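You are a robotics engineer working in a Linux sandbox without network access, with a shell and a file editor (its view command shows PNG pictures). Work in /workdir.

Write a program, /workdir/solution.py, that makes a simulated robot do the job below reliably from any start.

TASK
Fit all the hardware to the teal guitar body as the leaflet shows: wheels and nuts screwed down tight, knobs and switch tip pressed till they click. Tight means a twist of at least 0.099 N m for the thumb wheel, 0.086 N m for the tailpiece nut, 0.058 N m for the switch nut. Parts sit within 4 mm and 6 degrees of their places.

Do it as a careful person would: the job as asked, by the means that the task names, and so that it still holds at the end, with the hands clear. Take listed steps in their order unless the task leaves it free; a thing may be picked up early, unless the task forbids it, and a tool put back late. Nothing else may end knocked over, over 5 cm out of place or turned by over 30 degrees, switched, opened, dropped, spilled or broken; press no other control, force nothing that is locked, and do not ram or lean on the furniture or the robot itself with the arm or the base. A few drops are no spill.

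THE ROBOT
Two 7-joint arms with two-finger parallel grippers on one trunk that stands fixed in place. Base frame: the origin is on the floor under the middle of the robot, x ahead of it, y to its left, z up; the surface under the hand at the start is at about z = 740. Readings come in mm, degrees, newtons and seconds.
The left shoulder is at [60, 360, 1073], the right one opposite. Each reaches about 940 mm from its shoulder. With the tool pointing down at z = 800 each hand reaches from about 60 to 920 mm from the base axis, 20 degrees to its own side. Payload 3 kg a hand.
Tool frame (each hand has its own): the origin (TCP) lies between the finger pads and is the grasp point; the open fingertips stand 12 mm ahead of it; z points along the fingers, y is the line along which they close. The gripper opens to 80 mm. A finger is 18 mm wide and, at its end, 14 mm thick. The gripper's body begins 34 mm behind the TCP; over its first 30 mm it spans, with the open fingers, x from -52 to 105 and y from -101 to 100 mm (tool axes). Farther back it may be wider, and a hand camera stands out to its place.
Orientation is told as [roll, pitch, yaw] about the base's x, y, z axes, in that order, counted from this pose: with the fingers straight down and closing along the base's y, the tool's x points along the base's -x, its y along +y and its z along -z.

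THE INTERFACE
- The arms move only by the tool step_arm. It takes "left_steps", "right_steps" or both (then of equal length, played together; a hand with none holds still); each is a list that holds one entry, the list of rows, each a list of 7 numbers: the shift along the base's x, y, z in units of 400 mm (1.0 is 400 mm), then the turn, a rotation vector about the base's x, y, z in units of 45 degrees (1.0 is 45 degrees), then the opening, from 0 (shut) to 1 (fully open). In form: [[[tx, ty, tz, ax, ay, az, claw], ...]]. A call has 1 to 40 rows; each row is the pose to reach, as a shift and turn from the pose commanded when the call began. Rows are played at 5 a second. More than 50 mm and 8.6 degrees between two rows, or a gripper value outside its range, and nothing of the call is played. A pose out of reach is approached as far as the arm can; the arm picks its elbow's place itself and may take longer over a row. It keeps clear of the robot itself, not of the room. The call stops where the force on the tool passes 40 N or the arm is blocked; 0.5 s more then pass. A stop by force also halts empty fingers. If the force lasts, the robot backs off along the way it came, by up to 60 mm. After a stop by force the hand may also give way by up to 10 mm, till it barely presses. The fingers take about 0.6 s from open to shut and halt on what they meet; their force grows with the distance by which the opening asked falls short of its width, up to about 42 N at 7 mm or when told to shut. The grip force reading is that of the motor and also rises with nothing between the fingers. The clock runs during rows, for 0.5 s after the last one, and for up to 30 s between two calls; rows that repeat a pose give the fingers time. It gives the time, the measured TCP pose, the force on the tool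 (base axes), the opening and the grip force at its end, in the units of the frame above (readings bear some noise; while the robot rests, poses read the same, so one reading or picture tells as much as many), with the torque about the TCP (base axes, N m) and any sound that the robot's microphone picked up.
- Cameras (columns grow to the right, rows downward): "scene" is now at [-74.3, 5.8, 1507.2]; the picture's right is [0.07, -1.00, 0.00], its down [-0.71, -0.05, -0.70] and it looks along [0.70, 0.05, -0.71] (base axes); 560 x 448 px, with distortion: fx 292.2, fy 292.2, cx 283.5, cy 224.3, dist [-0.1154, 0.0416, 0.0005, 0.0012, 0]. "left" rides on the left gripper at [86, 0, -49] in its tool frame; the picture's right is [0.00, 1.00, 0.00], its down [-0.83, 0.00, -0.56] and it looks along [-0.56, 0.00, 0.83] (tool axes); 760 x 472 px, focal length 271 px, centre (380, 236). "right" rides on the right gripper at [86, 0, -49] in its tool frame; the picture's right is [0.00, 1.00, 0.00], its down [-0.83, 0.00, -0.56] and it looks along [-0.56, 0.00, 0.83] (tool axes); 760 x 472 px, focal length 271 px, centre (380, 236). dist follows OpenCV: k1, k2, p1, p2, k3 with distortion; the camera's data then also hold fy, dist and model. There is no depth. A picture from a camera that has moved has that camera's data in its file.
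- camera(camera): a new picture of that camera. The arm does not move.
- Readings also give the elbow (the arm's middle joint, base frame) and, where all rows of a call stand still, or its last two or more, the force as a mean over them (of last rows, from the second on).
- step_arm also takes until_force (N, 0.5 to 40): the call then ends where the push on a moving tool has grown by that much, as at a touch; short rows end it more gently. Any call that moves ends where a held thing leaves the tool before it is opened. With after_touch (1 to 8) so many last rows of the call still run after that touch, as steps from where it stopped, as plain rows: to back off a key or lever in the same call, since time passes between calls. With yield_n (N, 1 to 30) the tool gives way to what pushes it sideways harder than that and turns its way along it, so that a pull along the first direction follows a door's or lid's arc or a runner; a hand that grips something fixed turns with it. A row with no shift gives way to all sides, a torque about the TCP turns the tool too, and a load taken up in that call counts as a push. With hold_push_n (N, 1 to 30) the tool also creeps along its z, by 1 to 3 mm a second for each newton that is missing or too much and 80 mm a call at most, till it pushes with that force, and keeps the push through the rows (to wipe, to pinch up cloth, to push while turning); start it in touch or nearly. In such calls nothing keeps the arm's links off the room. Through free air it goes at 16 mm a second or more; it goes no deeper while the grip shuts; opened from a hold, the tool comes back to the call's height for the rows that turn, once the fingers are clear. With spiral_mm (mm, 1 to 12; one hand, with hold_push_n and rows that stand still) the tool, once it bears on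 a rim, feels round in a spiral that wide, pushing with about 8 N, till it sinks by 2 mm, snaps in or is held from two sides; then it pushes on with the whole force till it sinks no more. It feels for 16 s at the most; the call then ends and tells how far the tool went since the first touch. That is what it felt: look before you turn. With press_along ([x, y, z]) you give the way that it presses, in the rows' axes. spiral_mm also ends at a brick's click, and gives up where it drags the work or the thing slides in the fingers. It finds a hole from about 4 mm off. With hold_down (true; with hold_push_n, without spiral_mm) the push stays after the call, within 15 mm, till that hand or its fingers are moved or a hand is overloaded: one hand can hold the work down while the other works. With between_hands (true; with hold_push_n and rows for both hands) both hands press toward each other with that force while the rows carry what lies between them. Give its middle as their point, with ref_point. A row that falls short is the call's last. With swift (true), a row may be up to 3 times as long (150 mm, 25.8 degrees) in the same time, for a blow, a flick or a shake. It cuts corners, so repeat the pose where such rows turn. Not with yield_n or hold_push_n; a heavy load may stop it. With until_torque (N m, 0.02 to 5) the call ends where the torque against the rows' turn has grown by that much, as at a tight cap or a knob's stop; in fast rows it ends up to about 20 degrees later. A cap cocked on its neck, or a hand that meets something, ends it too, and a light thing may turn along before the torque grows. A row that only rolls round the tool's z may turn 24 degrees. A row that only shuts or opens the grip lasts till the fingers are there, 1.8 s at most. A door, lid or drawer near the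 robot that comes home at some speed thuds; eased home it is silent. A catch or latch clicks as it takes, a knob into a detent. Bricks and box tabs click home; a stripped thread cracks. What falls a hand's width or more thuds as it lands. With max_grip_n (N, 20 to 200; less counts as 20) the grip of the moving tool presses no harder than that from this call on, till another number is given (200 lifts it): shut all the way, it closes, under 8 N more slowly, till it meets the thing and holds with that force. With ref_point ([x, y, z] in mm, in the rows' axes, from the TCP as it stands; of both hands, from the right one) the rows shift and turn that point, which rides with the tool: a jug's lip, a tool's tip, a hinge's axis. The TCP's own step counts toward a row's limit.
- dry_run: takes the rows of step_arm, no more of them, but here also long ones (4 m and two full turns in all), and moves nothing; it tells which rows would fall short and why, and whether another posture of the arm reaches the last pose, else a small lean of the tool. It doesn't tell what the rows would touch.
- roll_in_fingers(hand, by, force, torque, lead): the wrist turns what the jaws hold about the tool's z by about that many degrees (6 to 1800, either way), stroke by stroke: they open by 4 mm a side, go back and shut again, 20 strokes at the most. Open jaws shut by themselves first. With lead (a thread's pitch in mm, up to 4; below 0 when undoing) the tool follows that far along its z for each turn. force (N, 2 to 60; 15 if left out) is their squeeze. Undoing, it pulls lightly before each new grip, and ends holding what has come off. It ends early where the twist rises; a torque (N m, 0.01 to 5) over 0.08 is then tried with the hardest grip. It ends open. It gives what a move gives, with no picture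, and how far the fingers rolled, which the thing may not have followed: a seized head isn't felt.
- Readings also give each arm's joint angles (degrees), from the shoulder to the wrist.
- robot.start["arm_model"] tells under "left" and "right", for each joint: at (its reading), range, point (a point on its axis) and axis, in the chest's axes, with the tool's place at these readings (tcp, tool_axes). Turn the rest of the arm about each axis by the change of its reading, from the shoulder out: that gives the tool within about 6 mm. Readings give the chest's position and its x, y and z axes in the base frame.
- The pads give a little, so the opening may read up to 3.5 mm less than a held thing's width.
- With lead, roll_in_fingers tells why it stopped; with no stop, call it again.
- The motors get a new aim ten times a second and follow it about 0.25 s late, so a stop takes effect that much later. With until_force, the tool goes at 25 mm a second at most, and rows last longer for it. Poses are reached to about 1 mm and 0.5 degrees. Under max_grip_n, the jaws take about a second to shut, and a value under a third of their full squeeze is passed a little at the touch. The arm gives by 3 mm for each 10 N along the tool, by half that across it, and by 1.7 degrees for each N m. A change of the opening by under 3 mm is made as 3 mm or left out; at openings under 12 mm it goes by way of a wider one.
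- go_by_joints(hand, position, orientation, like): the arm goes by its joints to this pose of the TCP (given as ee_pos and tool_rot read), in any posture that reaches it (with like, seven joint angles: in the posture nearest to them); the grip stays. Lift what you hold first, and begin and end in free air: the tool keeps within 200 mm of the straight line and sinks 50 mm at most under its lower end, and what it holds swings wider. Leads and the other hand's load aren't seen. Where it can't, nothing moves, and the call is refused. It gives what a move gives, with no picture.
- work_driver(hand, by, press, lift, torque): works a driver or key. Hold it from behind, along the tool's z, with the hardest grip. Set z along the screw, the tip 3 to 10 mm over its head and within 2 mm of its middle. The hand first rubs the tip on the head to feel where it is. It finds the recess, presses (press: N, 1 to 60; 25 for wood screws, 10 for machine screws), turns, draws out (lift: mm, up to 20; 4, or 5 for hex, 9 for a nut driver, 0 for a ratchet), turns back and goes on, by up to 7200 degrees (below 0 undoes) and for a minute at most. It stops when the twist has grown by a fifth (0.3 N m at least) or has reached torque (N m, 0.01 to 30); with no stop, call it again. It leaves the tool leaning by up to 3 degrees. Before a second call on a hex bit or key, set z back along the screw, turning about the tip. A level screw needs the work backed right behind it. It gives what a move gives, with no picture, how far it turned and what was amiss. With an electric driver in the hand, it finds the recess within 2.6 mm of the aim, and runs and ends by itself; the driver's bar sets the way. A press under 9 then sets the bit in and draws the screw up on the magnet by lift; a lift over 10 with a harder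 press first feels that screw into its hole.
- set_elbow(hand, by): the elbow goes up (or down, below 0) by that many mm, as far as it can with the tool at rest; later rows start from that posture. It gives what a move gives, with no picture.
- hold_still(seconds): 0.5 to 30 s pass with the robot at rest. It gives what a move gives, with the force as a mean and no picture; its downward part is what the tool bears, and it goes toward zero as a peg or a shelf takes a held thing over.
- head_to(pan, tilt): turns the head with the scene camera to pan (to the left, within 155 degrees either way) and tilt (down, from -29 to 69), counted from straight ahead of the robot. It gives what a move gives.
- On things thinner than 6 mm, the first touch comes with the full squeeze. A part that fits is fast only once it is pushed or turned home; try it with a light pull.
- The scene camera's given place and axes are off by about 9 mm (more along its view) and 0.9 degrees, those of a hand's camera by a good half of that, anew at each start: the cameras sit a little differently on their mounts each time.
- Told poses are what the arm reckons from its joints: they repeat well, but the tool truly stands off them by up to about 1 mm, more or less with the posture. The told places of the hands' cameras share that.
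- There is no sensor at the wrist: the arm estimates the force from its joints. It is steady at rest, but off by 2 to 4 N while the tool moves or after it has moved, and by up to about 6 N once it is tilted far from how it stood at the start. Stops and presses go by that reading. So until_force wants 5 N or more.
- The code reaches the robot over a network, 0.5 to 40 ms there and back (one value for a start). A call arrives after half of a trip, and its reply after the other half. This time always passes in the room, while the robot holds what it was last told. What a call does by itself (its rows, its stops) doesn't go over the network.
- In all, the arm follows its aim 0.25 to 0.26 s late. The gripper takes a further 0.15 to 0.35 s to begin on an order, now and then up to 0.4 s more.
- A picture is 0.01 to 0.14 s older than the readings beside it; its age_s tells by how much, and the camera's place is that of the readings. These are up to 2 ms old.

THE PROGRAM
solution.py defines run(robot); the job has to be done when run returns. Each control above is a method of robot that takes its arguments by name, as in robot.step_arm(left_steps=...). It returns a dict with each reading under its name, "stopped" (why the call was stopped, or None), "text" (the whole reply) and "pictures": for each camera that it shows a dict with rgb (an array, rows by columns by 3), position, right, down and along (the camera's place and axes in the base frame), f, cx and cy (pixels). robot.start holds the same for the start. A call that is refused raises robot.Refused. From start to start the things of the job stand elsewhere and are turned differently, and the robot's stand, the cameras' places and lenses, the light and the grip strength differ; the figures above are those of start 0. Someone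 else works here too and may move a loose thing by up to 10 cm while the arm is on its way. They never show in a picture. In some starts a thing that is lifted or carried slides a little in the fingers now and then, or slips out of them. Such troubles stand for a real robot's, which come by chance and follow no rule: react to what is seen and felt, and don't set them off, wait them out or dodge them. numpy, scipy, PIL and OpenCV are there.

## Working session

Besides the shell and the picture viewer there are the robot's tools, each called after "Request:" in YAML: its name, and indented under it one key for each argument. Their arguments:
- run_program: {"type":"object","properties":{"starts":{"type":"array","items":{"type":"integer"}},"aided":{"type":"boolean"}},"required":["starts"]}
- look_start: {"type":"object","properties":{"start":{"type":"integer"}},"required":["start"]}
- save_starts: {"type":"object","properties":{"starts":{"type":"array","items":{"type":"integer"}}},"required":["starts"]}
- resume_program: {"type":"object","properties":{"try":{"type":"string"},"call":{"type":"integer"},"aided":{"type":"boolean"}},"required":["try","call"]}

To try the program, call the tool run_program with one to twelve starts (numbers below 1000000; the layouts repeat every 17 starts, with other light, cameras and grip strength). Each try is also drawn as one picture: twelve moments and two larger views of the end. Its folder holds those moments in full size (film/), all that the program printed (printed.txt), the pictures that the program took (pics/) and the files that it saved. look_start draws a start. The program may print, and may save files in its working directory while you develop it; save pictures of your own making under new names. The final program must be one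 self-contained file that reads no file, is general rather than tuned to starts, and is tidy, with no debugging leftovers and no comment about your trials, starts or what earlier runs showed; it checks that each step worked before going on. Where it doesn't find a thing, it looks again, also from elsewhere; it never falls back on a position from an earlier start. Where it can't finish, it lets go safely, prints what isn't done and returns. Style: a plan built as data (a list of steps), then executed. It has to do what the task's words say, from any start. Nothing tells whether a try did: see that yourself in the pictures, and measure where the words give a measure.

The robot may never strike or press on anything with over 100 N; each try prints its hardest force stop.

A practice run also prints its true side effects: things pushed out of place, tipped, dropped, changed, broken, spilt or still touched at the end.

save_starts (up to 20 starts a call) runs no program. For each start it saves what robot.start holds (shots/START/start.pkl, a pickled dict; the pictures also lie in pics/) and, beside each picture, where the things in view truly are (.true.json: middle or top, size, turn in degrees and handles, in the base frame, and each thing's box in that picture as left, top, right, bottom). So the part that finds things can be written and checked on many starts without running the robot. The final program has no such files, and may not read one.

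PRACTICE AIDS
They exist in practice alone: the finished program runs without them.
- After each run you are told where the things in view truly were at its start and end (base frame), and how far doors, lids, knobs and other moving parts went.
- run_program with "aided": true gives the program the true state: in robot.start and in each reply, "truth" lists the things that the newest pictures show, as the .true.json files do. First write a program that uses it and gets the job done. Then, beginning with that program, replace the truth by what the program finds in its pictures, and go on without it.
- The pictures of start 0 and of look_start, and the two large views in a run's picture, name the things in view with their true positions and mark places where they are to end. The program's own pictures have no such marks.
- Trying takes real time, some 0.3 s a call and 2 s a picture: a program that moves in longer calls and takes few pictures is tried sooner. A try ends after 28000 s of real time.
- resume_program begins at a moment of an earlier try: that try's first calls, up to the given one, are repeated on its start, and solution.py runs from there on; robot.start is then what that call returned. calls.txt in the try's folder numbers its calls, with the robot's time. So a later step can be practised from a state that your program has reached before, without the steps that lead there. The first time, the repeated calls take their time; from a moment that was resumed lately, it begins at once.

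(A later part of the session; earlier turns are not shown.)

```bash
cd /workdir; cat src/45_parts.py src/47_room.py src/50_arm.py
```

```text
@dataclass(eq=False)
class Part:
    """A part at a frame. `tilt` is the way it lies, or will lie once it is put down.

    One that is `askew` has come to rest on or against other things.
    """
    kind: Kind
    frame: np.ndarray
    tilt: int = 0
    score: float = 1.0
    askew: bool = False

    @property
    def ground(self):
        """The frame under its middle, which is level unless it is askew."""
        return self.frame @ np.linalg.inv(self.kind.rest(self.tilt))

    @property
    def on_stand(self):
        return self.kind.stand and abs(self.ground[2, 3] - TABLE - self.kind.stand) < 1.2

    @property
    def on_body(self):
        return self.ground[2, 3] > TABLE + 10 and not self.on_stand

    @property
    def top(self):
        return self.ground[2, 3] + self.kind.extent(self.tilt)[2]

    @property
    def turns(self):
        """The period of its yaw as it lies, or 0 where the yaw doesn't matter."""
        return 360 if self.tilt == 90 else 0 if self.kind.solid.round else 180

    @property
    def reversed(self):
        """The same shape at the same place, with its top and its underside exchanged."""
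        return replace(self.kind.lying(180 - self.tilt, self.ground[:3, 3], heading(self.ground) + 180), score=self.score)

    @property
    def solid(self):
        return self.kind.solid.placed(self.frame)

    @property
    def middle(self):
        return carry(self.frame, (0, 0, self.kind.solid.height / 2))

    @property
    def width(self):
        """Its size along the y of the frame that it is given in: between the fingers, for a held part."""
        return 2 * self.kind.solid.half[np.abs(self.frame[1, :3]).argmax()]

    def edges(self, view, screens=()):
        """The outline, creases and marks that the view would show of it."""
        return [unhidden(edges[view.shows(edges[:, :3])], view.eye, screens, 1.0)
                for edges in self.solid.edges(view.eye)]


def refine(part, views, screens=(), reaches=(4, 3, 2, 1.5), spread=None):
    """The part, shifted and turned about its middle till its edges fit the views.

    Unless it is askew or a spread is given for the shift and the turn, it stays on its support.
    """
    centre = pose(part.middle, heading(part.frame))

    def place(x):
        return centre @ nudge(x) @ np.linalg.inv(centre) @ part.frame

    def sightings(x):
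        for view in views:
            edges = np.vstack(replace(part, frame=place(x)).edges(view, screens))
            yield view, moved(np.linalg.inv(place(x)), edges), place
    free = (5, 5, 6, 20, 20, 15) if part.askew else (3, 3, 0.2, 0.01, 0.01, 6 if part.turns else 0.01)
    return replace(part, frame=place(fit_edges(sightings, spread or free, reaches)))


def colour_at(view, edges, teal_counts):
    """The median log colour at the points, or None if there are none."""
    if not len(edges):
        return None
    tones = view.sample(view.project(edges[None, :, :3]))[0]
    return np.median(tones if teal_counts or is_teal(tones).all() else tones[~is_teal(tones)], axis=0)


def colour_match(part, view):
    """How well the part's top and sides, against what lies round it, have its colour; from 0 to 1.

    The body has colours of its own: there, orange is judged by itself, and other parts only have to stand out.
    """
    solid = part.solid
    sides = moved(solid.frame, solid.rim(0.4 * solid.height, 0.2))
    sides = sides[~solid.hides(sides[:, :3], view.eye, -0.5)]
    around = moved(solid.frame, solid.rim(0, -9))
    around = around[~solid.hides(around[:, :3], view.eye, 3)]
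    top = moved(solid.frame, solid.rim(solid.height, solid.inset + 2))
    top, sides, around = (colour_at(view, edges, part.on_body) for edges in (top, sides, around))
    faces = np.array([top, top if sides is None else sides])
    red, green, blue = (faces - (0 if around is None else around)).T
    if part.on_body and part.kind.colour == 'orange':
        return float(np.clip((faces[:, 0] - faces[:, 1]).mean() / 0.15 - 1.3, 0, 1))
    if part.on_body:
        return 0.0 if is_teal(top) else min(np.abs([red, green, blue]).max() / 0.3, 1)
    light = (red + green + blue) / 3
    tints = {'top': light[0], 'darkest': light.min(), 'redness': (red - green).max(),
             'warmth': (red - blue).max(), 'top warmth': (red - blue)[0]}
    return max(np.prod([np.clip(min(tints[tint] - low, high - tints[tint]) / 0.15 + 1, 0, 1)
                        for tint, (low, high) in look.items()]) for look in COLOURS[part.kind.colour])


def shape_match(part, view, screens=()):
    """How well the view shows the part's edges, from 0 to 1, and what share of its outline is in sight.

    The short edges of a box count as much as its long ones.
    """
    outline, creases, marks = part.edges(view, screens)
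    groups = [(outline, 3), (creases, 1), (marks, 2)]
    if not part.solid.round:
        sides = np.vstack([outline, creases])
        long = np.abs(sides[:, 3:] @ part.frame[:3, 1]) > 0.9
        groups = [(sides[long], 2), (sides[~long], 2), (marks, 2)]
    groups = [(view.support(edges, 0.7 if part.solid.round else 1.2).mean(), weight)
              for edges, weight in groups if len(edges) > 3]
    match = sum(support * weight for support, weight in groups) / max(1, sum(weight for _, weight in groups))
    return match, len(outline) / len(part.solid.edges(view.eye)[0])


def spot_contrast(part, view):
    """How much the part's spots stand out from the face round them, were it lying that way."""
    contrasts = []
    for x, y, z, radius in part.kind.spots:
        probes = np.vstack([circle(x, y, z, 0.25 * radius), circle(x, y, z, radius + 1.3)])[:, :3]
        shifts = level_grid((0, 0), 1.8, 0.6, 0).reshape(-1, 1, 3)
        tones = view.sample(view.project(carry(part.frame, probes + shifts)))
        middle, (low, high) = tones[:, :10].mean(1), np.percentile(tones[:, 10:], (10, 90), axis=1)
        contrasts.append(np.maximum(low - middle, middle - high).max())
    return float(np.percentile(contrasts, 75))


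def appraise(part, views, screens=()):
    """The part with its score: how surely the views show it there. Near views count most."""
    scores, weights = [0.0], [1e-9]
    for view in views:
        match, share = shape_match(part, view, screens)
        if share > 0.5:
            scores.append(match * colour_match(part, view))
            weights.append((300 * share / np.linalg.norm(view.eye - part.middle)) ** 3)
    return replace(part, score=float(np.average(scores, weights=weights)))


def propose(view, model, centre, half, base):
    """Places on the level `base` at which the view may show a part that lies like the model."""
    solid, (x, y, z) = model.kind.solid, model.kind.extent(model.tilt)
    if model.tilt == 90:
        edges = np.vstack([rectangle(0, 0, height, x, y) for height in ((z / 2,) if solid.round else (0, z))])
    else:
        edges = np.vstack([solid.rim(z, solid.inset), solid.rim(0), *(solid.marks if len(solid.marks) < 3 else ())])
    cell, yaws = (1.25, range(0, model.turns // 2 or 1, 15)) if solid.round else (2.0, range(0, 180, 3))
    grid, score, yaw = match_level(view, edges[::1 + len(edges) // 90], centre, half, base, yaws, cell)
    peaks = np.argwhere((score == ndimage.maximum_filter(score, 7)) & (score > 0.35))
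    for i, j in sorted(peaks, key=lambda peak: -score[tuple(peak)]):
        for flip in range(0, model.turns or 1, 180):
            yield model.kind.lying(model.tilt, (*grid[i, j, :2], base), yaw[i, j] + flip)


def find_parts(views, models, centre, half, base, allowed, screens=()):
    """The parts like these models that the views may show on the level `base`, or on their stands."""
    for model, view in itertools.product(models, views):
        for level in {base, base + model.kind.stand}:
            likely = (part for part in propose(view, model, centre, half, level) if allowed(part)
                      and view.shows(part.middle[None])[0] and colour_match(part, view) > 0.3)
            for part in itertools.islice(likely, 8):
                part = refine(part, [view], screens, (7, 5, 3, 2) if part.tilt != part.kind.tilt else (3, 2))
                yield appraise(refine(part, views, screens, (2, 1.5)), views, screens)


def askew_part(kind, middle, turn):
    """The part with that middle and those axes, named by the way of lying that it is nearest to."""
    _, y, z = (turn if turn[2, 2] > 0 else turn * (-1, 1, -1)).T
    if kind.solid.round:
        y = np.cross((0, 0, 1), z) / np.hypot(*z[:2])
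    frame = pose(middle - z * kind.solid.height / 2)
    frame[:3, :3] = np.transpose([np.cross(y, z), y, z])
    if frame[2, 0] > 0:
        frame = frame @ pose(yaw=180)
    return Part(kind, frame, 90 if kind.may_tip and -frame[2, 0] > frame[2, 2] else 0, askew=True)


def find_askew(views, kind, body, swarms=12, size=100):
    """The parts of a kind that may lean on the body or on what stands on it.

    Swarms of poses set out from where all views show something strange. Of each swarm, the poses
    that fit the pictures best are kept, varied less and less, and let down on the body's relief.
    """
    grid, covers = level_grid((0, 0), 220, 3, 15), [body.covered(view) for view in views]
    odds = np.min([ndimage.gaussian_filter(view.sample(view.project(carry(body.frame, grid)), cover), 4)
                   for view, cover in zip(views, covers)], axis=0).ravel() ** 2
    if odds.max() < 0.003:
        return
    solid, relief, chance, count = kind.solid, body.relief(), np.random.default_rng(0), swarms * size
    edges = moved(pose((0, 0, -solid.half[2])), np.vstack([solid.rim(0), solid.rim(solid.height), *solid.marks[:2]]))
    edges, core = edges[::1 + len(edges) // 90], (solid.core() - (0, 0, solid.half[2]))[::2]
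    places = chance.choice(grid.reshape(-1, 3), count, p=odds / odds.sum())
    turns = Rotation.from_euler('yz', chance.uniform(-1, 1, (count, 2)) * (90 if kind.may_tip else 45, 180), degrees=True)
    for spread in np.geomspace(1, 0.15, 30):
        places = (places + chance.normal(0, 6 * spread, (count, 3))) * (1, 1, 0)
        turns = Rotation.from_rotvec(chance.normal(0, 10 * spread, (count, 3)), degrees=True) * turns
        axes = turns.as_matrix().transpose(0, 2, 1)
        x, y, z = np.moveaxis(core @ axes + places[:, None], 2, 0)
        places[:, 2] = (ndimage.map_coordinates(relief, [x / 2 + 150, y / 2 + 150], order=0) - z).max(1)
        places[:, 2] += chance.normal(1, 1.5, count)
        inner, outer = (carry(body.frame, points @ axes + places[:, None]) for points in (core, edges[:, :3]))
        merits = sum(view.nearness(outer, edges[:, 3:] @ axes @ body.frame[:3, :3].T, 12 * spread)
                     + view.sample(view.project(inner), cv2.GaussianBlur(cover / 2 - view.teal, (0, 0), 8 * spread)).mean(1)
                     for view, cover in zip(views, covers))
        best = np.argsort(-merits.reshape(swarms, size))[:, np.arange(size) % (size // 3)]
        best = (best + size * np.arange(swarms)[:, None]).ravel()
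        places, turns = places[best], turns[best]
    screens = body.bulk + body.solids
    for place, turn in zip(places[::size], turns[::size].as_matrix()):
        part = askew_part(kind, carry(body.frame, place), body.frame[:3, :3] @ turn)
        part = appraise(refine(part, views, screens, (5, 4, 3, 2, 1.5)), views, screens)
        if part.score > 0.6:
            yield replace(part, score=0.9 * part.score)


def likeliest(parts, wanted):
    """The parts that are likely enough, best first, each at a place of its own.

    A part beyond the wanted kinds has to be the likelier.
    """
    chosen = []
    for part in sorted(parts, key=lambda part: -part.score):
        surplus = [other.kind for other in chosen].count(part.kind) >= wanted.count(part.kind)
        if part.score > (0.6 if surplus else 0.35) and not any(overlap(part, other) for other in chosen):
            chosen.append(part)
    return chosen


def overlap(a, b):
    """Whether two parts would take up the same room, seen from above."""
    return any(p.solid.distance(np.r_[q.middle[:2], p.middle[2]][None])[0] < 0.7 * q.kind.solid.half[0]
               for p, q in ((a, b), (b, a)))


def find_table_front(views, body):
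    """The x of the table's front edge: the last long, straight edge before the body. None if unseen."""
    grid = level_grid((body.frame[0, 3] - 270, body.frame[1, 3]), (150, 560), 1.5, TABLE)
    beside = np.abs(grid[0, :, 1] - body.frame[1, 3]) > 230
    along_y = np.max([edge_responses(view, grid)[4] for view in views], axis=0)[:, beside].mean(1)
    rows = np.flatnonzero(along_y > 0.7)
    return grid[rows[-1], 0, 0] - 2 if len(rows) else None


def find_table_side(views, front, middle, sign):
    """The y at which the table ends on that side of the middle, or at which it leaves the arms' reach."""
    grid = level_grid((front + 260, middle + sign * 480), (240, 100), 1.5, TABLE)[:, ::sign]
    along_x = np.max([edge_responses(view, grid)[0] for view in views], axis=0).mean(0)
    return grid[0, np.append(np.flatnonzero(along_x > 0.85), -1)[0], 1]


def find_leaflet(views, wall, body):
    """The frame of the leaflet that leans before the wall, and the share of its edges found."""
    places = level_grid((wall - 210, body.frame[1, 3]), (70, 280), 4, TABLE).reshape(-1, 1, 3)
    edges, trials = LEAFLET_EDGES[::3], []
    for yaw in range(-8, 9, 2):
        turned, score = moved(pose(yaw=yaw), edges), 0
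        for view in views:
            pixels = view.project(places + turned[:, :3])
            u, v = np.moveaxis(view.project(places + turned[:, :3] + turned[:, 3:]) - pixels, 2, 0)
            uu, uv, vv = np.moveaxis(view.sample(pixels, view.structure), 2, 0)
            along = np.abs(uu * u * u + 2 * uv * u * v + vv * v * v) / (u * u + v * v + 1e-9)
            response = np.clip((np.sqrt(np.abs(uu + vv - along)) - 1.3 * np.sqrt(along)) / EDGE_STRENGTH * 2, 0, 1)
            score = score + np.where(view.frames(places + turned[:, :3]), response, 0.2).mean(1)
        trials.append((score.max(), yaw, places[score.argmax(), 0]))
    _, yaw, place = max(trials, key=lambda trial: trial[0])
    guess = pose(place, yaw)

    def sightings(x):
        for view in views:
            edges = LEAFLET_EDGES[view.shows(carry(shifted(guess, x), LEAFLET_EDGES[:, :3]))]
            yield view, edges, lambda x: shifted(guess, x)
    x = fit_edges(sightings, (5, 5, 0.5, 2), (4, 3, 2, 2))
    support = np.concatenate([view.support(moved(place(x), edges)) for view, edges, place in sightings(x)])
    return shifted(guess, x), support.sum() / max(len(support), 150)


# ---------------------------------------------------------------------------------------------
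# The arms
# ---------------------------------------------------------------------------------------------

FULL_GRIP, FIRM_GRIP, LIGHT_GRIP = 200, 34, 20
TOUCH = 7.0


class Trouble(Exception):
    """Something didn't go as it should."""


class Arm:
    """One arm. `held` is the part in its fingers, in the tool's frame."""

    def __init__(self, robot, side):
        self.robot, self.side, self.sign = robot, side, 1 if side == 'left' else -1
        self.shoulder = np.array([60, 360 * self.sign, 1073])
        self.mid_wrist = -45 * self.sign
        self.rest = np.array([330.0, 560 * self.sign, 1000, 0, 0])
        self.mount, self.held, self.clicked = np.zeros(6), None, False
        self.read(robot.start)
        self.opening, self.plain_joints = self.gap, self.joints

    def read(self, reply):
        at, angles, self.joints, force, torque, self.gap = (reply[f'{self.side}_{name}'] for name in (
            'ee_pos', 'tool_rot', 'joint angles', 'ft_force', 'ft_torque', 'finger_gap'))
        self.tool = pose(at)
        self.tool[:3, :3] = Rotation.from_euler('xyz', angles, degrees=True).as_matrix() * (-1, 1, -1)
        wound = self.bearing(at) + self.sign * self.joints[6]
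        self.aim = np.r_[at, wound + wrap(angles[2] - wound), angles[1]]
        self.push, self.twist = force[2], torque[2]
        self.clicked |= any(row.startswith('heard') and ('snap' in row or 'click' in row)
                            for row in reply['text'].splitlines())

    def bearing(self, point):
        return np.degrees(np.arctan2(point[1] - self.shoulder[1], point[0] - self.shoulder[0]))

    def winding(self, aim):
        """How far the wrist is wound from the middle of its range at the aim."""
        tool = tool_pose(aim)
        wrist = carry(tool, (0, 0, -210))
        forearm = (wrist - self.shoulder - (0, 0, 0.2 * apart(wrist, self.shoulder))) @ tool[:3, :2]
        plain = aim[3] - self.bearing(wrist)
        return plain + wrap(np.degrees(np.arctan2(-forearm[1], -forearm[0])) - plain) - self.mid_wrist

    def wind(self, aim):
        """The aim, with its yaw counted as the wrist has to wind for it."""
        return aim - (0, 0, 0, 360 * round(self.winding(aim) / 360), 0)

    def reaches(self, aim, spare=1.0):
        """Whether the aim lies within the arm's reach and the wrist's range, with something to spare."""
        tool = tool_pose(aim)
        wrist = carry(tool, (0, 0, -210)) - self.shoulder
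        along = wrist @ tool[:3, 2]
        stretch = np.hypot(along, np.linalg.norm(wrist - along * tool[:3, 2]) - 88)
        return (214 + 10 * spare < stretch < 718 - 10 * spare and abs(self.winding(aim)) < 158 - 20 * spare
                and self.sign * aim[1] > -320)

    def rows(self, stations):
        """The rows that lead to the stations. A turn of over 180 degrees keeps its sense."""
        rows = []
        for aim in stations:
            turn = Rotation.from_matrix(tool_pose(aim)[:3, :3] @ self.tool[:3, :3].T).as_rotvec(degrees=True)
            if abs(aim[3] - self.aim[3]) > 150 and turn[2] * (aim[3] - self.aim[3]) < 0:
                turn *= 1 - 360 / np.linalg.norm(turn)
            rows.append([*(aim[:3] - self.aim[:3]) / 400, *turn / 45])
        return rows

    def steps(self, rows):
        return {f'{self.side}_steps': [[[*map(float, row), float(np.clip(self.opening / 80, 0, 1))] for row in rows]]}

    def can_follow(self, aims):
        rows = self.rows(between([self.aim, *aims], 150, 45))
        return len(rows) <= 40 and 'fall short' not in self.robot.dry_run(**self.steps(rows))['text']

    def play(self, rows, **options):
        """Plays the rows, and tells whether they ran to their end."""
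        try:
            reply = self.robot.step_arm(**self.steps(rows), **options)
        except self.robot.Refused as refusal:
            raise Trouble(f'a move was refused: {refusal}') from refusal
        self.read(reply)
        if self.held and self.gap < 3:
            name, self.held = self.held.kind.name, None
            raise Trouble(f'the {name} has left the fingers')
        return not reply['stopped']

    def spans(self, width):
        """Whether the shut fingers have a thing of that width between them."""
        return width - 4 < self.gap < width + 2.5

    def go(self, *aims, stride=35.0, swing=8.0, **options):
        """Moves through the aims, and tells whether it did so without a stop."""
        stations = between([self.aim, *aims], stride, swing)
        return all(self.play(self.rows(stations[first:first + 25]), **options) for first in range(0, len(stations), 25))

    def move(self, *aims, **options):
        """Moves through the aims in free air, and makes sure that it has arrived."""
        if not self.go(*aims, **options):
            raise Trouble(f'the {self.side} hand was stopped on its way')
        if np.abs(self.aim - aims[-1]).max() > 8:
            raise Trouble(f'the {self.side} hand fell short of its aim')

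    def feel_to(self, *aims, stride=5.0):
        """Moves slowly through the aims till it touches something. Tells whether it met nothing."""
        return self.go(*aims, stride=stride, until_force=TOUCH)

    def roll(self, by, sink=0.0, swing=23.0):
        """Turns the upright hand about its own axis, and lets it sink as it turns."""
        last = np.r_[0, 0, -sink / 400, -self.tool[:3, 2] * by / 45]
        if not self.play(np.linspace(0, last, int(abs(by) / swing) + 2)[1:]):
            raise Trouble(f'the {self.side} hand was stopped as it turned')

    def unwind(self):
        """Goes to rest by the joints, in the posture that the arm began with."""
        with contextlib.suppress(self.robot.Refused):
            self.read(self.robot.go_by_joints(hand=self.side, position=self.rest[:3].tolist(), orientation=[0, 0, 0],
                                              like=list(self.plain_joints)))

    def stay(self, count=1, **options):
        return self.play(np.zeros((count, 6)), **options)

    def open(self, gap):
        self.held, self.opening = None, min(gap, 80.0)
        self.stay(2)

    def close(self, force=FULL_GRIP):
        """Shuts the fingers. A jolt halts them, so they may have to be told again."""
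        self.opening = 0.0
        for _ in range(3):
            if self.stay(3, max_grip_n=force):
                break

    def look(self):
        self.stay()
        return View(self.robot.camera(camera=self.side)['pictures'][self.side], self.aim[:3], self.gap, self.mount)


def camera_aim(eye, yaw, pitch):
    """The aim that brings the hand's camera to the given point."""
    return np.r_[np.subtract(eye, carry(tool_pose((0, 0, 0, yaw, pitch)), HAND_CAMERA[:3, 3])), yaw, pitch]


def backed(aim, height):
    """The aim, drawn back along the fingers till the TCP is at least at that height."""
    along = tool_pose(aim)[:3, 2]
    return aim + np.r_[along, 0, 0] * max(0.0, height - aim[2]) / along[2]


def lifted(aim, by):
    return aim + (0, 0, by, 0, 0)
```

```bash
cd /workdir; cat src/60_bench.py; cat t34.py t27.py par2.sh
```

```text
# ---------------------------------------------------------------------------------------------
# What is known of the table, and planning among those things
# ---------------------------------------------------------------------------------------------

CARRY_LEVEL = BODY_TOP + 42
STEEPEST, FLATTEST = 50, -30


@dataclass(frozen=True)
class Grip:
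    """A way to take a part: the tool's yaw from the part's, a skew on top of that, and its pitch.

    The TCP lies `along` from the part's middle, and the open fingers leave `room` on each side.
    They span the whole part, or pinch the `wall` on that side (1 or -1) of its window. A part that
    is askew is taken `rise` over its middle. One that is put down from this grip is tilted less by `righting`.
    """
    turn: float
    pitch: float = 0.0
    skew: float = 0.0
    along: float = 0.0
    room: float = 7.0
    righting: int = 0
    wall: int = 0
    rise: float = 0.0

    def width(self, part):
        """The size of what comes between the fingers."""
        axis = 0 if self.turn % 180 else 1
        whole = part.kind.extent(part.tilt)[axis]
        return (whole - part.kind.solid.window[axis]) / 2 if self.wall else whole

    def slope(self, part):
        """The sine of the part's slope from one finger to the other."""
        return abs((part.ground @ pose(yaw=self.turn))[2, 1])

    def spot(self, part):
        """The middle of what comes between the fingers, in the frame under the part."""
        across = self.wall * (replace(self, wall=0).width(part) - self.width(part)) / 2
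        return carry(pose(yaw=self.turn), (self.along, across, part.kind.extent(part.tilt)[2] / 2))

    def aim(self, part):
        """Where the hand takes the part. One that sticks out of a pocket can be taken by its ends, from outside it."""
        (x, y, z), base, height = carry(part.ground, self.spot(part)), part.ground[2, 3], part.kind.extent(part.tilt)[2]
        hold = 0.6 * height if part.tilt == 90 or self.righting else part.kind.hold
        by_its_ends = part.tilt == 90 and self.turn % 180 and part.top > BODY_TOP + 5
        lowest = max(base if part.on_body else TABLE, BODY_TOP if by_its_ends else 0) + fingers_below(self.pitch) + 0.8
        return np.array([x, y, z + self.rise if part.askew else max(base + hold, lowest),
                         heading(part.ground) + self.turn + self.skew, self.pitch])

    def opening(self, part):
        skew, lean = np.radians(abs(self.skew)), self.slope(part) * part.kind.extent(part.tilt)[2]
        return min(80, round(self.width(part) / np.cos(skew) + FINGER_WIDTH * np.tan(skew) + lean + 2 * self.room))

    def held(self, part, aim):
        """The part in the tool's frame, once the fingers have closed at the aim and squared it."""
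        tool, (x, _, z) = tool_pose(aim), part.ground[:3, 2] @ pose(yaw=aim[3])[:3, :3]
        spot, turn = carry(part.ground, self.spot(part)), self.turn % (part.turns or 1)
        squared = part.kind.lying(part.tilt, -carry(pose(yaw=-self.turn), self.spot(part)), -turn)
        frame = np.linalg.inv(tool) @ pose(spot, aim[3], np.degrees(np.arctan2(x, z))) @ squared.frame
        frame[1, 3] -= within(tool, spot)[1]
        return Part(part.kind, frame, part.tilt - self.righting)


def turns_of(part):
    """The yaws from the part's own at which the fingers span it."""
    return (90, 270) if part.kind.long else range(0, 360, 90 if part.turns else 15)


def grips_of(part, pitches, skews=(0,), alongs=(0,)):
    """Groups of grips with these pitches, skews and offsets, the plainest first."""
    ways = sorted(itertools.product(pitches, skews, alongs), key=lambda way: np.abs(way).sum())
    return [[Grip(turn, pitch, *way, room) for turn in turns_of(part)
             for way in set(itertools.product((skew, -skew), (along, -along)))]
            for (pitch, skew, along), room in itertools.product(ways, (7, 4))]


def leaning_grips(part):
    """Groups of grips for a part that is askew, at which both pads meet it. The deepest come first."""
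    height = part.kind.extent(part.tilt)[2]
    sides = [(turn, 0) for turn in turns_of(part)]
    sides += itertools.product((0, 90, 180, 270), (1, -1)) if part.kind.solid.window else ()
    groups = [[Grip(turn, pitch, 0, sign * along, room, 0, wall, rise) for turn, wall in sides for sign in {1, -1 if along else 1}]
              for pitch, rise, along, room in itertools.product((0, 15, -15, 30), (6, 10, height / 2 + 8), (0, 6, 20), (7, 4))]
    groups = [[grip for grip in grips if grip.slope(part) * grip.width(part) < height / 2 + 4
               and abs(grip.along) < 0.3 * replace(grip, turn=grip.turn + 90, wall=0).width(part)] for grips in groups]
    return [grips for grips in groups if grips]


def useful_grips(part):
    """Groups of grips with which the part can be set in or, where it has fallen over, be righted."""
    if part.askew:
        return []
    if part.tilt == 0:
        return grips_of(part, (0, 10, -10, 20, -20))
    if part.tilt == part.kind.tilt:
        return [[Grip(0, STEEPEST)]]
    turns = range(0, 360, part.turns or 15)
    return [[Grip(turn, STEEPEST, along=5, room=room, righting=90) for turn in turns] for room in (7, 4)]


def moving_grips(part):
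    """Groups of grips with which the part can be moved to another spot."""
    if part.askew:
        return leaning_grips(part)
    alongs = (0,) if part.tilt == 90 else (0, 15, 30) if part.kind.long else (0, 6)
    return grips_of(part, (0, 10, -10, 20, -20, 30, -28, 38, 46, 50), (0, 20, 35, 50) if part.turns else (0,), alongs)


class Bench:
    """The body, the loose parts and the fixed things, and ways for a hand among them.

    `misses` are parts that were taken to be there and could not be had; `level` is the height
    at which a hand passes over everything.
    """

    def __init__(self):
        self.body, self.front, self.sides, self.leaflet = None, None, None, None
        self.loose, self.fixtures, self.stand, self.lumps = [], [], [], []
        self.caution, self.level, self.out_of_reach, self.misses = 1.0, CARRY_LEVEL, [], []

    def furnish(self, front, sides, leaflet, width):
        """Takes note of the table, and of the wall, the sill and the leaflet with its prop, with margins."""
        self.front, self.sides = front, sides
        self.leaflet = span((0, 195), (-width / 2, width / 2), (0, 300)).placed(leaflet)
        self.fixtures = [span((front + 595, 2000), (-2000, 2000), (0, 2000)),
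                         span((front + 534, 2000), (leaflet[1, 3], 2000), (847, 888))]
        self.fixtures += [span((-4, depth), (-half, half), (-8, 301)).placed(leaflet @ LEAFLET_FACE)
                          for depth, half in ((12, width / 2 + 3), (180, width / 2 - 80))]

    def note_parts(self, parts):
        """Takes these as the loose parts. A part that lies on its stand tells where that is."""
        self.loose = parts
        for part in parts:
            if part.on_stand and part.score > 0.45:
                self.stand = [Solid(size, pose((*part.middle[:2], TABLE))) for size in ((60, 9), (24, 26))]

    def parts_of(self, kind, least):
        """The loose parts of a kind that have at least that score."""
        return [part for part in self.loose if part.kind is kind and part.score > least]

    def exchange(self, part, *others):
        """Takes these, or nothing, in the place of a loose part."""
        self.note_parts([known for known in self.loose if known is not part] + list(others))

    def as_known(self, part):
        """The part as it was put down, where its two ends look alike."""
        exchanged = any(known.kind is part.kind and apart(known.middle, part.middle) < 22
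                        and known.frame[:3, 2] @ part.frame[:3, 2] < -0.5 for known in self.loose)
        return part.reversed if exchanged and not part.kind.spots else part

    def may_lie(self, part):
        """Whether a loose part can lie like that: on bare table, on its stand, on the body or in a pocket."""
        point, (x, y, base) = part.middle[None], part.ground[:3, 3]
        if sum(miss.kind is part.kind and np.linalg.norm(miss.middle - point) < 4 for miss in self.misses) > 1:
            return False
        if part.askew:
            return part.on_body and part.ground[2, 2] > 0.5
        if not part.on_body:
            return (self.front < x < self.front + 590 and self.sides[0] < y < self.sides[1]
                    and self.body.off_outline(point)[0] > 4 and self.leaflet.distance(point)[0] > 2
                    and (part.on_stand or all(solid.distance(point)[0] > 0 for solid in self.stand)))
        pocket = self.body.pocket_at(point[0]) if part.solid.round else None
        return (abs(base - (pocket or self.body).frame[2, 3]) < 3 and self.body.off_outline(point)[0] < 0
                and all(solid.distance(point)[0] > 4 for solid in self.body.solids))

    @property
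    def solids(self):
        loose = [part.solid for part in self.loose if part.score > 0.45]
        return self.fixtures + self.stand + self.lumps + loose + (self.body.solids if self.body else [])

    def clearance(self, aims, opening, held=None):
        """The least room round the hand and what it holds, at these aims.

        Room over the table counts tenfold, as its height is well known.
        """
        points = hand_points(round(opening))
        points = np.vstack([points, held.solid.surface(8)]) if held else points
        points = np.vstack([carry(tool_pose(aim), points) for aim in aims])
        low = points[points[:, 2] < self.level + 10]
        rooms = [30, 10 * (points[:, 2].min() - TABLE)] + [solid.distance(points).min() for solid in self.fixtures]
        if len(low) and self.body:
            rooms.append(self.body.room(low).min())
            bounds = span(*zip(low.min(0), low.max(0)))
            rooms += [solid.distance(low).min() for solid in self.solids[len(self.fixtures):]
                      if bounds.distance(solid.frame[None, :3, 3])[0] < 30 + max(solid.size)]
        return min(rooms)

    def above(self, aim, held=None):
        """The aim, drawn back till the hand and what it holds pass over everything."""
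        points = hand_points(40) if held is None else np.vstack([hand_points(40), held.solid.surface(30)])
        return backed(aim, aim[2] + self.level - carry(tool_pose(aim), points)[:, 2].min())

    def approach_room(self, arm, aim, opening):
        """The room that the open hand has on its way down to the aim; none at all where it doesn't reach."""
        top = self.above(aim)
        if not (arm.reaches(aim, self.caution) and arm.reaches(top, self.caution / 2)) or any(
                other is arm and (np.abs(goal - top) < 25).all() for other, goal in self.out_of_reach):
            return -np.inf
        room = self.clearance([aim], opening)
        if room < -3:
            return room
        return min(room, self.clearance(between([aim, top], 20, 1), opening))

    def route(self, arm, goal, opening):
        """Aims that lead the hand from where it is to the goal, clear of everything."""
        start, level = arm.aim, max(arm.aim[2], goal[2])
        need = min(6, *(self.clearance([aim], opening, arm.held) - 1 for aim in (start, goal)))
        depths = (420, 520) if self.front is None else self.front + np.array([300, 220, 140, 60])
        detours = [[np.r_[x, start[1], level, a[3:]], np.r_[x, goal[1], level, b[3:]]]
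                   for a, b in ((start, goal), (start, start), (goal, goal)) for x in depths]
        for spare in (0.0, None):
            for detour in [[]] + detours:
                stations = between([start, *detour, goal], 20, 10)
                if ((spare is None or all(arm.reaches(aim, spare) for aim in stations))
                        and all(self.clearance([aim], opening, arm.held) >= need for aim in stations)
                        and arm.can_follow([*detour, goal])):
                    return [*detour, goal]
        self.out_of_reach.append((arm, goal))
        raise Trouble(f'no way is clear for the {arm.side} hand')

    def best_grip(self, arm, part, grips):
        """Of these grips the one with most room that winds the wrist least, or None."""
        def merit(grip):
            aim = arm.wind(grip.aim(part))
            room = self.approach_room(arm, aim, grip.opening(part))
            return -np.inf if room < 2.5 * self.caution else min(room, grip.room - 0.7) - abs(aim[3] - arm.bearing(aim)) / 150
        merits = [merit(grip) for grip in grips]
        return grips[int(np.argmax(merits))] if np.isfinite(max(merits)) else None

    def seat_aim(self, arm, step, held, yaw, height):
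        """The aim that brings the held part to a height over its place, as far as the fingers allow."""
        aim = arm.wind(aim_of(self.body.frame @ step.frame(height, yaw) @ np.linalg.inv(held.frame)))
        return lifted(aim, max(0, self.body.frame[2, 3] + fingers_below(aim[4]) + 0.9 - aim[2]))

    def seat_yaw(self, arm, step, held, least):
        """The yaw on the body at which that hand sets the held part in best, with at least that room; or None."""
        def merit(yaw):
            aim = self.seat_aim(arm, step, held, yaw, step.start)
            over = self.seat_aim(arm, step, held, yaw, CARRY_LEVEL - BODY_TOP)
            room = self.approach_room(arm, aim, held.width + 5) if arm.reaches(over) else -np.inf
            view_off = apart(carry(pose(aim[:3], aim[3]), (60, 0, 0)), self.body.frame[:3, 3])
            return -np.inf if room < least else min(room, 7) - view_off / 60 - abs(aim[3] - arm.bearing(aim)) / 150
        yaws = range(0, 360, 15) if step.kind.solid.round else (0, 180)
        merits = [merit(yaw) for yaw in yaws]
        return yaws[int(np.argmax(merits))] if np.isfinite(max(merits)) else None

    def useful_grip(self, arms, part, step):
        """An arm and a grip that take the part and set it in or right it; or None."""
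        for arm, grips in itertools.product(arms, useful_grips(part)):
            grip = self.best_grip(arm, part, grips)
            if grip and (grip.righting or self.seat_yaw(arm, step, grip.held(part, grip.aim(part)), 0) is not None):
                return arm, grip
        return None

    def put_downs(self, arm, held, near):
        """Aims at which the hand can put the held part on bare table, nearest first, and the part as it would lie."""
        _, _, _, turn, pitch = aim_of(np.linalg.inv(held.ground))
        pitch = np.clip(pitch, FLATTEST, STEEPEST)
        in_hand = replace(held, frame=tool_pose((0, 0, 0, turn, pitch)) @ held.frame)
        bottom = carry(in_hand.frame, held.kind.solid.corners())[:, 2].min()
        offset = np.r_[-in_hand.middle[:2], max(0.3 - bottom, fingers_below(pitch) + 0.8)]
        spots = level_grid((self.front + 210, np.mean(self.sides)), (130, np.ptp(self.sides) / 2 - 90), 28, TABLE + 4)
        spots = spots.reshape(-1, 3)
        room = np.min([self.body.off_outline(spots)] + [solid.distance(spots) for solid in (self.leaflet, *self.solids)],
                      axis=0) - max(held.kind.solid.size) / 2
        costs = np.linalg.norm(spots[:, :2] - near[:2], axis=1) - 6 * np.minimum(room, 45)
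        for spot in spots[[i for i in np.argsort(costs) if room[i] > 12]]:
            for yaw in sorted(range(-180, 180, 30), key=abs):
                part = held.kind.lying(held.tilt, (*spot[:2], TABLE), yaw)
                aim = arm.wind(np.r_[carry(part.ground, offset), yaw + turn, pitch])
                if arm.reaches(aim, 2) and self.approach_room(arm, aim, min(80, held.width + 20)) > 5:
                    yield aim, part

    def way_to_take(self, arms, part, step):
        """An arm and a grip for the part, and an aim to put it down at if it can't be set in at once; or None."""
        useful = self.useful_grip(arms, part, step)
        if useful and not useful[1].righting:
            return (*useful, None)
        daring, others = copy.copy(self), copy.copy(self)
        daring.caution, others.loose = 0.25, [other for other in self.loose if other is not part]
        ways = ((arm, bench.best_grip(arm, part, grips))
                for bench, arm, grips in itertools.product((self, daring), arms, moving_grips(part)))
        near = (part.middle + 2 * carry(self.body.frame, (*step.place, 0))) / 3
        for arm, grip in itertools.chain([useful] if useful else [], ways):
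            put_downs = others.put_downs(arm, grip.held(part, grip.aim(part)), near) if grip else ()
            for aim, staged in itertools.islice(put_downs, 0, 600, 1 if part.turns or grip is None or grip.righting else 5):
                if others.useful_grip(arms, staged, step):
                    return arm, grip, aim
        return None

    def viewpoint(self, arms, point, eye):
        """An arm and an aim that have the point in sight from near the eye; or None."""
        ways = [(arm, arm.wind(self.above(np.r_[carry(pose(point, yaw), (shift, 0, 0)), yaw, pitch])))
                for arm in arms for yaw in range(0, 360, 20) for pitch, shift in ((0, 0), (25, 0), (50, 0), (50, 45))]
        ways.sort(key=lambda way: np.linalg.norm(carry(tool_pose(way[1]), HAND_CAMERA[:3, 3]) - eye) + 25 * arms.index(way[0]))
        return next((way for way in ways if self.approach_room(*way, 80) > 8), None)

    def upright_aims(self, arm, step, height, opening):
        """The longest run of yaws at which the upright hand has room over the step's place, as aims."""
        at = carry(self.body.frame, (*step.place, height))
        aims = [np.r_[at, arm.bearing(at) + wound, 0] for wound in arm.mid_wrist + np.arange(-144, 145, 12)]
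        free = [arm.reaches(aim, 0.5) and arm.reaches(self.above(aim), 0.5)
                and self.clearance([aim, lifted(aim, 15)], opening) > 1 for aim in aims]
        runs = [[aim for aim, _ in run] for fits, run in itertools.groupby(zip(aims, free), lambda pair: pair[1]) if fits]
        return max(runs, key=len, default=[])


from t31 import *
for n in map(int,sys.argv[1:]):
    run,ks,kind=CASES[n]; test(run,ks,kind)
from off import *
import main,sys
LOG=[]; main.note=lambda *a:LOG.append(a)
import t10; main.note=lambda *a:LOG.append(a)
def job(v,i,known=()):
    J=Job.__new__(Job); B=J.bench=Bench(); B.body=v.body; J.to_do=[s for s in PLAN if s not in v.body.parts]; J.upset=set(); fr,L,_=pickle.load(open(f'v/room{i}.pkl','rb')); y=B.body.frame[1,3]; B.furnish(fr,(y-490,y+580),L,420); return J
def show(p,B): return f"{p.kind.name} t{p.tilt} a{int(p.askew)} {within(B.body.frame,p.middle).round(1)} lean{np.degrees(np.arccos(min(1,p.frame[2,2]))):.0f} yaw{heading(p.ground):.0f} {p.score:.2f}"
def test(run,ks,kind,plan=True):
    i=int(run.split('start')[1])%17; i=i if i!=14 else 13
    Vs=[W(run,k) for k in ks]; J=job(Vs[-1],i); J.upset={kind}; t=time.time(); B=J.bench
    J.take_stock_of_body(Vs)
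    print(run,ks,f'{time.time()-t:.0f}s truth',[(within(B.body.frame,t['centre']).round(1),t['tilt'],t['yaw']) for t in Vs[-1].truth if t['name'].endswith(kind.name) and t['centre'][2]>752])
    for p in B.loose: print('    ',show(p,B))
    if plan and B.loose:
        R=t10.Fake(i); arms=[Arm(R,'left'),Arm(R,'right')]; t=time.time(); B.level+=0 if kind.solid.round else 32
        w=B.way_to_take(arms,B.loose[0],next(s for s in PLAN if s.kind is kind)); print('     way',w and (w[0].side,w[1],w[2]),f'{time.time()-t:.0f}s')
    return J,Vs
if __name__=='__main__':
    test('022_start11',(26,27),BLACK_PICKUP); test('022_start11',(70,71),CREAM_KNOB); test('022_start11',(48,49),PICKUP_RING)
    for k in (GOLD_PICKUP,PICKUP_RING,BRIDGE,SWITCH_NUT,BLACK_KNOB): test('022_start11',(26,27),k,False)
export OMP_NUM_THREADS=1 OPENBLAS_NUM_THREADS=1; (python $1 0 1 2 3 4 5 > /tmp/a.txt 2>&1 & python $1 6 7 8 9 10 11 > /tmp/b.txt 2>&1; wait); cat /tmp/a.txt /tmp/b.txt
```

```bash
cd /workdir; sed -n 1,290p src/70_job.py
```

```text
# ---------------------------------------------------------------------------------------------
# The job
# ---------------------------------------------------------------------------------------------

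TRIES = 6
SPOT_CONTRAST = 0.27


class Job:
    """`arm` is the arm at work. Parts of the `upset` kinds may have fallen, and may lie any way up."""

    def __init__(self, robot):
        self.robot, self.bench = robot, Bench()
        self.arms = [Arm(robot, 'left'), Arm(robot, 'right')]
        self.to_do, self.upset = list(PLAN), set()

    # Getting about

    def arms_near(self, point):
        return sorted(self.arms, key=lambda arm: apart(arm.shoulder, point))

    def withdraw(self, arm):
        """Draws the hand up from among the things."""
        top = self.bench.above(arm.aim, arm.held)
        if top[2] > arm.aim[2] + 2:
            arm.go(top, stride=20)

    def drive(self, arm, goal, opening):
        """Takes the hand to the goal. A shoulder that has wound up is unwound first, far from the leaflet."""
        self.withdraw(arm)
        if abs(arm.joints[0]) > 120 and self.bench.front:
            note('unwind', arm.side, arm.joints)
            arm.go(np.r_[min(arm.aim[0], self.bench.front + 150), arm.aim[1], arm.rest[2], arm.aim[3:]])
            arm.unwind()
        arm.opening = arm.opening if opening is None else opening
        arm.move(*self.bench.route(arm, goal, arm.gap if opening is None else opening))

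    def park(self, arm):
        if np.abs(arm.aim - arm.rest).max() > 10:
            self.drive(arm, arm.rest, None)

    def travel(self, arm, goal, opening=None):
        """Parks the other arm and takes this hand to the goal."""
        self.park(self.arms[arm is self.arms[0]])
        self.arm = arm
        self.drive(arm, goal, opening)

    def look_from(self, eye, pitch, yaw=0.0, opening=80, arm=None):
        """A view from that point, or from as near to it as the hand has room and reach."""
        arm = arm or self.arms_near(eye)[0]
        wanted = camera_aim(eye, yaw, pitch)
        for aim in np.linspace(wanted, (450, 300 * arm.sign, *wanted[2:]), 15):
            if arm.reaches(aim, 0.5) and self.bench.clearance([aim], opening) > 15:
                break
        self.travel(arm, aim, opening)
        return arm.look()

    # Looking

    def spot_body(self):
        """Roughly where the body lies, as the scene camera sees it with the arms out of the way."""
        for arm in self.arms:
            self.park(arm)
        for pan, tilt in ((0, 50), (30, 45), (-30, 45), (0, 65)):
            self.robot.head_to(pan=pan, tilt=tilt)
            centre = spot_teal(View(self.robot.camera(camera='scene')['pictures']['scene']))
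            if centre is not None:
                return centre
        raise Trouble('the guitar body is not in sight')

    def calibrate_camera(self, arm):
        """Finds the body, and how this hand's camera sits on its mount. Gives a view of the body."""
        for height in (190, 170, 210):
            centre = self.spot_body() if self.bench.body is None or height != 190 else self.bench.body.frame[:3, 3]
            views = [self.look_from(carry(pose(centre, yaw), (-85, 0, height)), 0, yaw, opening, arm)
                     for yaw, opening in ((0, 80), (-90 * arm.sign, 24))]
            mount, body = mount_from_pads(views), Body(None)
            views[0].remount(mount)
            body.frame, _ = body.search(views[0], centre[:2], 90, range(0, 360, 3))
            mount, share = calibrate(views, body, mount)
            note('calibrated', arm.side, mount, share, body.frame[:3, 3], heading(body.frame))
            if share > 0.68:
                arm.mount, self.bench.body = mount, body
                return views[0]
        raise Trouble(f"the {arm.side} camera doesn't show the guitar body clearly")

    def survey(self):
        """Finds the body, the table, the leaflet and the loose parts."""
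        bench = self.bench
        middle = [self.calibrate_camera(arm) for arm in self.arms]
        x, y = bench.body.frame[:2, 3]
        views = {sign: [self.look_from((x + dx, y + sign * dy, z), pitch) for dx, dy, z, pitch in
                        ((-140, 140, 1010, 25), (-75, 350, 1070, 20))] for sign in (-1, 1)}
        wide = [views[-1][1], views[1][1]]
        front = find_table_front(wide, bench.body) or find_table_front(
            [self.look_from((x - 170, y + dy, 1030), 20) for dy in (300, -300)], bench.body)
        if front is None:
            raise Trouble("the table's edge is not in sight")
        sides = [find_table_side(views[sign], front, y, sign) for sign in (-1, 1)]
        leaflet, share = find_leaflet(middle + wide, front + 600, bench.body)
        note('room', front, sides, leaflet[:2, 3], heading(leaflet), share)
        if share > 0.5:
            bench.furnish(front, sides, leaflet, 420)
        else:
            bench.furnish(front, sides, pose((front + 365, y, TABLE)), 700)
        for sign in (1, -1):
            views[sign].append(self.look_from((x + 75, y + sign * 350, 1020), 0))
            self.take_stock(views[sign], (front + 295, y + sign * 290), (295, 290))

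    def models(self, kinds):
        """The ways in which parts of these kinds may lie, as far as they are still wanted."""
        return [kind.lying(tilt) for kind in kinds if any(step.kind is kind for step in self.to_do)
                for tilt in (0, 90) if tilt == kind.tilt or kind in self.upset and kind.may_tip]

    def take_stock(self, views, centre, half):
        """Brings the list of loose parts up to date within a patch of the table."""
        bench, screens = self.bench, self.bench.body.bulk
        known = [appraise(part, views, screens) if (np.abs(part.middle[:2] - centre) < half).all()
                 and not part.on_body else part for part in bench.loose]
        found = find_parts(views, self.models(KINDS), centre, half, TABLE, bench.may_lie, screens)
        bench.note_parts(likeliest([*known, *map(bench.as_known, found)], [step.kind for step in self.to_do]))
        note('stock', [(part.kind.name, part.tilt + part.askew, *part.middle.round().tolist(), round(float(part.score), 2)) for part in bench.loose])

    def take_stock_of_body(self, views):
        """Brings the list of loose parts up to date on the body. Outside its pockets, a part has to hide some teal."""
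        bench, body, wanted = self.bench, self.bench.body, [step.kind for step in self.to_do]
        screens, covers = body.bulk + body.solids, [body.covered(view) for view in views]

        def allowed(part):
            core = carry(part.frame, part.kind.solid.core())[None]
            hiding = np.mean([view.sample(view.project(core), cover) for view, cover in zip(views, covers)])
            return bench.may_lie(part) and (hiding > (0.1 if part.askew else 0.3) or part.ground[2, 3] < BODY_TOP - 10)
        levels = [(body.frame[:3, 3], 200)] + [(carry(body.frame, pocket.frame[:3, 3]), 36) for pocket in POCKETS]
        parts = [part for part in bench.loose if not part.on_body]
        for at, half in levels:
            parts += find_parts(views, self.models(self.upset), at[:2], half, at[2], allowed, screens)
        for kind in self.upset:
            if sum(part.kind is kind and part.score > 0.75 for part in likeliest(parts, wanted)) < wanted.count(kind):
                parts += filter(allowed, find_askew(views, kind, body))
        bench.note_parts(likeliest(map(bench.as_known, parts), wanted))
        note('stock', [(part.kind.name, part.tilt + part.askew, *part.middle.round().tolist(), round(float(part.score), 2)) for part in bench.loose])

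    def look_round(self, point):
        """Takes stock of the table round a point, from two sides."""
        views = [self.look_from((point[0] + dx, point[1] + dy, z), pitch)
                 for dx, dy, z, pitch in ((-110, 50, 980, 10), (-20, -50, 970, 25))]
        self.take_stock(views, point[:2], (150, 170))

    def look_again(self, part):
        """Takes stock of the body or the table, wherever the part was last seen."""
        if part.on_body:
            self.look_over_body()
        else:
            self.look_round(part.middle)

    def searches(self, kind):
        """The looks that cover the table and the body, beginning near the hand."""
        middle = self.bench.body.frame[1, 3]
        patches = [(self.bench.front + dx, middle + dy) for dx in (130, 400) for dy in (400, 140, -140, -400)]
        way = [self.arm.aim]
        while patches:
            patches.sort(key=lambda patch: apart(patch, way[-1]))
            way.append(patches.pop(0))
            yield functools.partial(self.look_round, way[-1])
        yield self.look_over_body

    def find(self, kind, searches):
        """The likeliest loose part of a kind, first of all one on the body. While one is missing, it is searched for."""
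        while len(self.bench.parts_of(kind, 0.45)) < [step.kind for step in self.to_do].count(kind):
            self.upset.add(kind)
            search = next(searches, None)
            if search is None:
                break
            search()
        if not self.bench.parts_of(kind, 0):
            raise Trouble(f'no {kind.name} is in sight')
        return max(self.bench.parts_of(kind, 0), key=lambda part: part.score + (part.on_body and part.score > 0.5))

    def look_over_body(self):
        """Finds the body anew, wherever it has gone, and any loose part that lies on it."""
        body, views = self.bench.body, []
        for along, back, height in ((-70, 60, 180), (70, 60, 180), (0, 100, 230)):
            view = self.look_from(carry(body.frame, (along, 0, height)) - (back, 0, 0), 10)
            frame, share = body.track(view, body.frame)
            if share < 0.6:
                frame, share = body.search(view, body.frame[:2, 3], 130, heading(body.frame) + np.arange(-60, 61, 3))
            note('body anew', frame[:3, 3], heading(frame), share)
            if share > 0.55:
                body.frame, views = frame, views + [view]
            if len(views) == 2:
                break
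        if not views:
            raise Trouble('the guitar body is not where it was')
        self.take_stock_of_body(views)

    def track_body(self, view, doubtful=()):
        """Follows the body's small shifts in a close view. The doubtful solids may stand on it."""
        body = self.bench.body
        body.doubtful = doubtful
        frame, share = body.track(view, pose((*body.frame[:2, 3], BODY_TOP), heading(body.frame)))
        note('track', frame[:3, 3], heading(frame), share)
        if share < 0.45:
            raise Trouble('the guitar body is not where it was')
        body.frame = frame

    def which_way_up(self, part):
        """The part as it really lies, judged by the end at which its hole or its poles show."""
        face, guesses, contrasts = 1 if part.kind.spots[0][2] else -1, (part, part.reversed), {}
        for side in (face, -face):
            way = self.bench.viewpoint(self.arms_near(part.middle), part.middle, carry(part.ground, (100 * side, 0, 130)))
            if way is None or max(contrasts.values(), default=0) > 1.5 * SPOT_CONTRAST:
                break
            self.travel(*way, 80)
            view = self.arm.look()
            sight = (view.eye - part.middle) / np.linalg.norm(view.eye - part.middle)
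            for guess in guesses:
                if face * guess.frame[:3, 2] @ sight > 0.35:
                    contrast = spot_contrast(refine(guess, [view], reaches=(7, 5, 3, 2, 1.5)), view)
                    contrasts[guess] = max(contrast, contrasts.get(guess, 0))
        note('which way', part.kind.name, part.tilt, [round(contrasts.get(guess, -1), 2) for guess in guesses])
        best = max(guesses, key=lambda guess: contrasts.get(guess, SPOT_CONTRAST))
        self.bench.exchange(part, best)
        return best

    def inspect(self, arm, part):
        """Looks closely at a loose part. Gives it as it really is and lies, or None if it is gone."""
        view, base = arm.look(), part.ground[2, 3]
        screens = self.bench.body.bulk + self.bench.body.solids

        def fitted(kind, near):
            guess = near if part.askew else kind.lying(part.tilt, (*near.middle[:2], base), heading(part.ground))
            reaches = (7, 5, 3, 2, 1.5) if near is part else (4, 3, 2, 1.5)
            return appraise(refine(guess, [view], screens, reaches, (1.5,) * 6 if part.askew else None), [view], screens)
        nearby = [part, *itertools.islice(propose(view, part, part.middle[:2], 16, base), 0 if part.askew else 4)]
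        match, fit = max(((shape_match(fit, view, screens)[0], fit) for fit in (fitted(part.kind, near) for near in nearby)),
                         key=lambda pair: pair[0])
        trusted = part.score > 0.65
        fit.score = max(fit.score, 0.8 * match * trusted)
        rivals = [fitted(kind, fit) for kind in KINDS if kind is not part.kind and kind.solid.round == part.solid.round
                  and np.allclose(kind.solid.half[:2], part.solid.half[:2], rtol=0.3) and not (part.tilt or part.on_body)]
        best = max([fit, *rivals], key=lambda guess: guess.score + 0.1 * (trusted and guess is fit))
        note('inspect', part.kind.name, best.middle, best.middle - part.middle, round(match, 2), [(g.kind.name, round(g.score, 2)) for g in [fit, *rivals]])
        seen = [best] if best.score > 0.4 else []
        self.bench.exchange(part, *seen)
        return best if seen else None

    def height_in_place(self, arm, step, heights):
        """The height at which the view shows the step's part at its place, near one of these; or None."""
        view, body = arm.look(), self.bench.body
        self.track_body(view, [step.kind.solid.placed(step.frame(height)) for height in heights])
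        screens = body.bulk + [solid.placed(body.frame) for solid in body.parts.values()]
        fits = [refine(Part(step.kind, body.frame @ step.frame(height)), [view], screens, (4, 3, 2, 1.5),
                       (0.7, 0.7, 1.5, 0.01, 0.7, 0.7)) for height in heights]
        match, fit = max(((shape_match(fit, view, screens)[0], fit) for fit in fits), key=lambda pair: pair[0])
        match += 0.2 * (step.kind.colour == 'orange') * (colour_match(fit, view) - 0.3)
        x, y, height = within(body.frame, fit.frame[:3, 3])
        note('in place', step.kind.name, round(match, 2), np.array([x - step.place[0], y - step.place[1], height]))
        return height if match > 0.48 and apart((x, y), step.place) < 2.5 else None

    # Handling

    def pick_up(self, step):
        """Gets a part for the step into a hand that can set it in, moving or righting it first if need be."""
        bench, searches = self.bench, self.searches(step.kind)
        for _ in range(TRIES + 4):
            part = self.find(step.kind, searches)
            if part.kind.spots and not part.askew and (part.tilt or part.kind in self.upset):
                part = self.which_way_up(part)
            way = bench.way_to_take(self.arms_near(part.middle), part, step)
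            if way is None:
                if part.solid.round and (pocket := bench.body.pocket_at(part.middle)):
                    self.draw_to_middle(part, pocket)
                part.score = min(part.score, 0.4)
                bench.misses.append(part)
                self.look_again(part)
                continue
            arm, grip, put_down = way
            note('way', step.kind.name, part.middle, part.tilt, arm.side, grip, put_down)
            aim = arm.wind(grip.aim(part))
            self.travel(arm, bench.above(aim), grip.opening(part))
            if not arm.feel_to(backed(aim, aim[2] + 42)):
                raise Trouble(f'something stands in the way to the {step.kind.name}')
            seen = self.inspect(arm, part)
            if seen is None:
                bench.misses.append(part)
                self.look_again(part)
            elif (seen.kind is part.kind and apart(seen.middle, part.middle) < 6
                  and abs(wrap(heading(seen.ground) - heading(part.ground))) < 15):
                self.take(arm, seen, grip)
```

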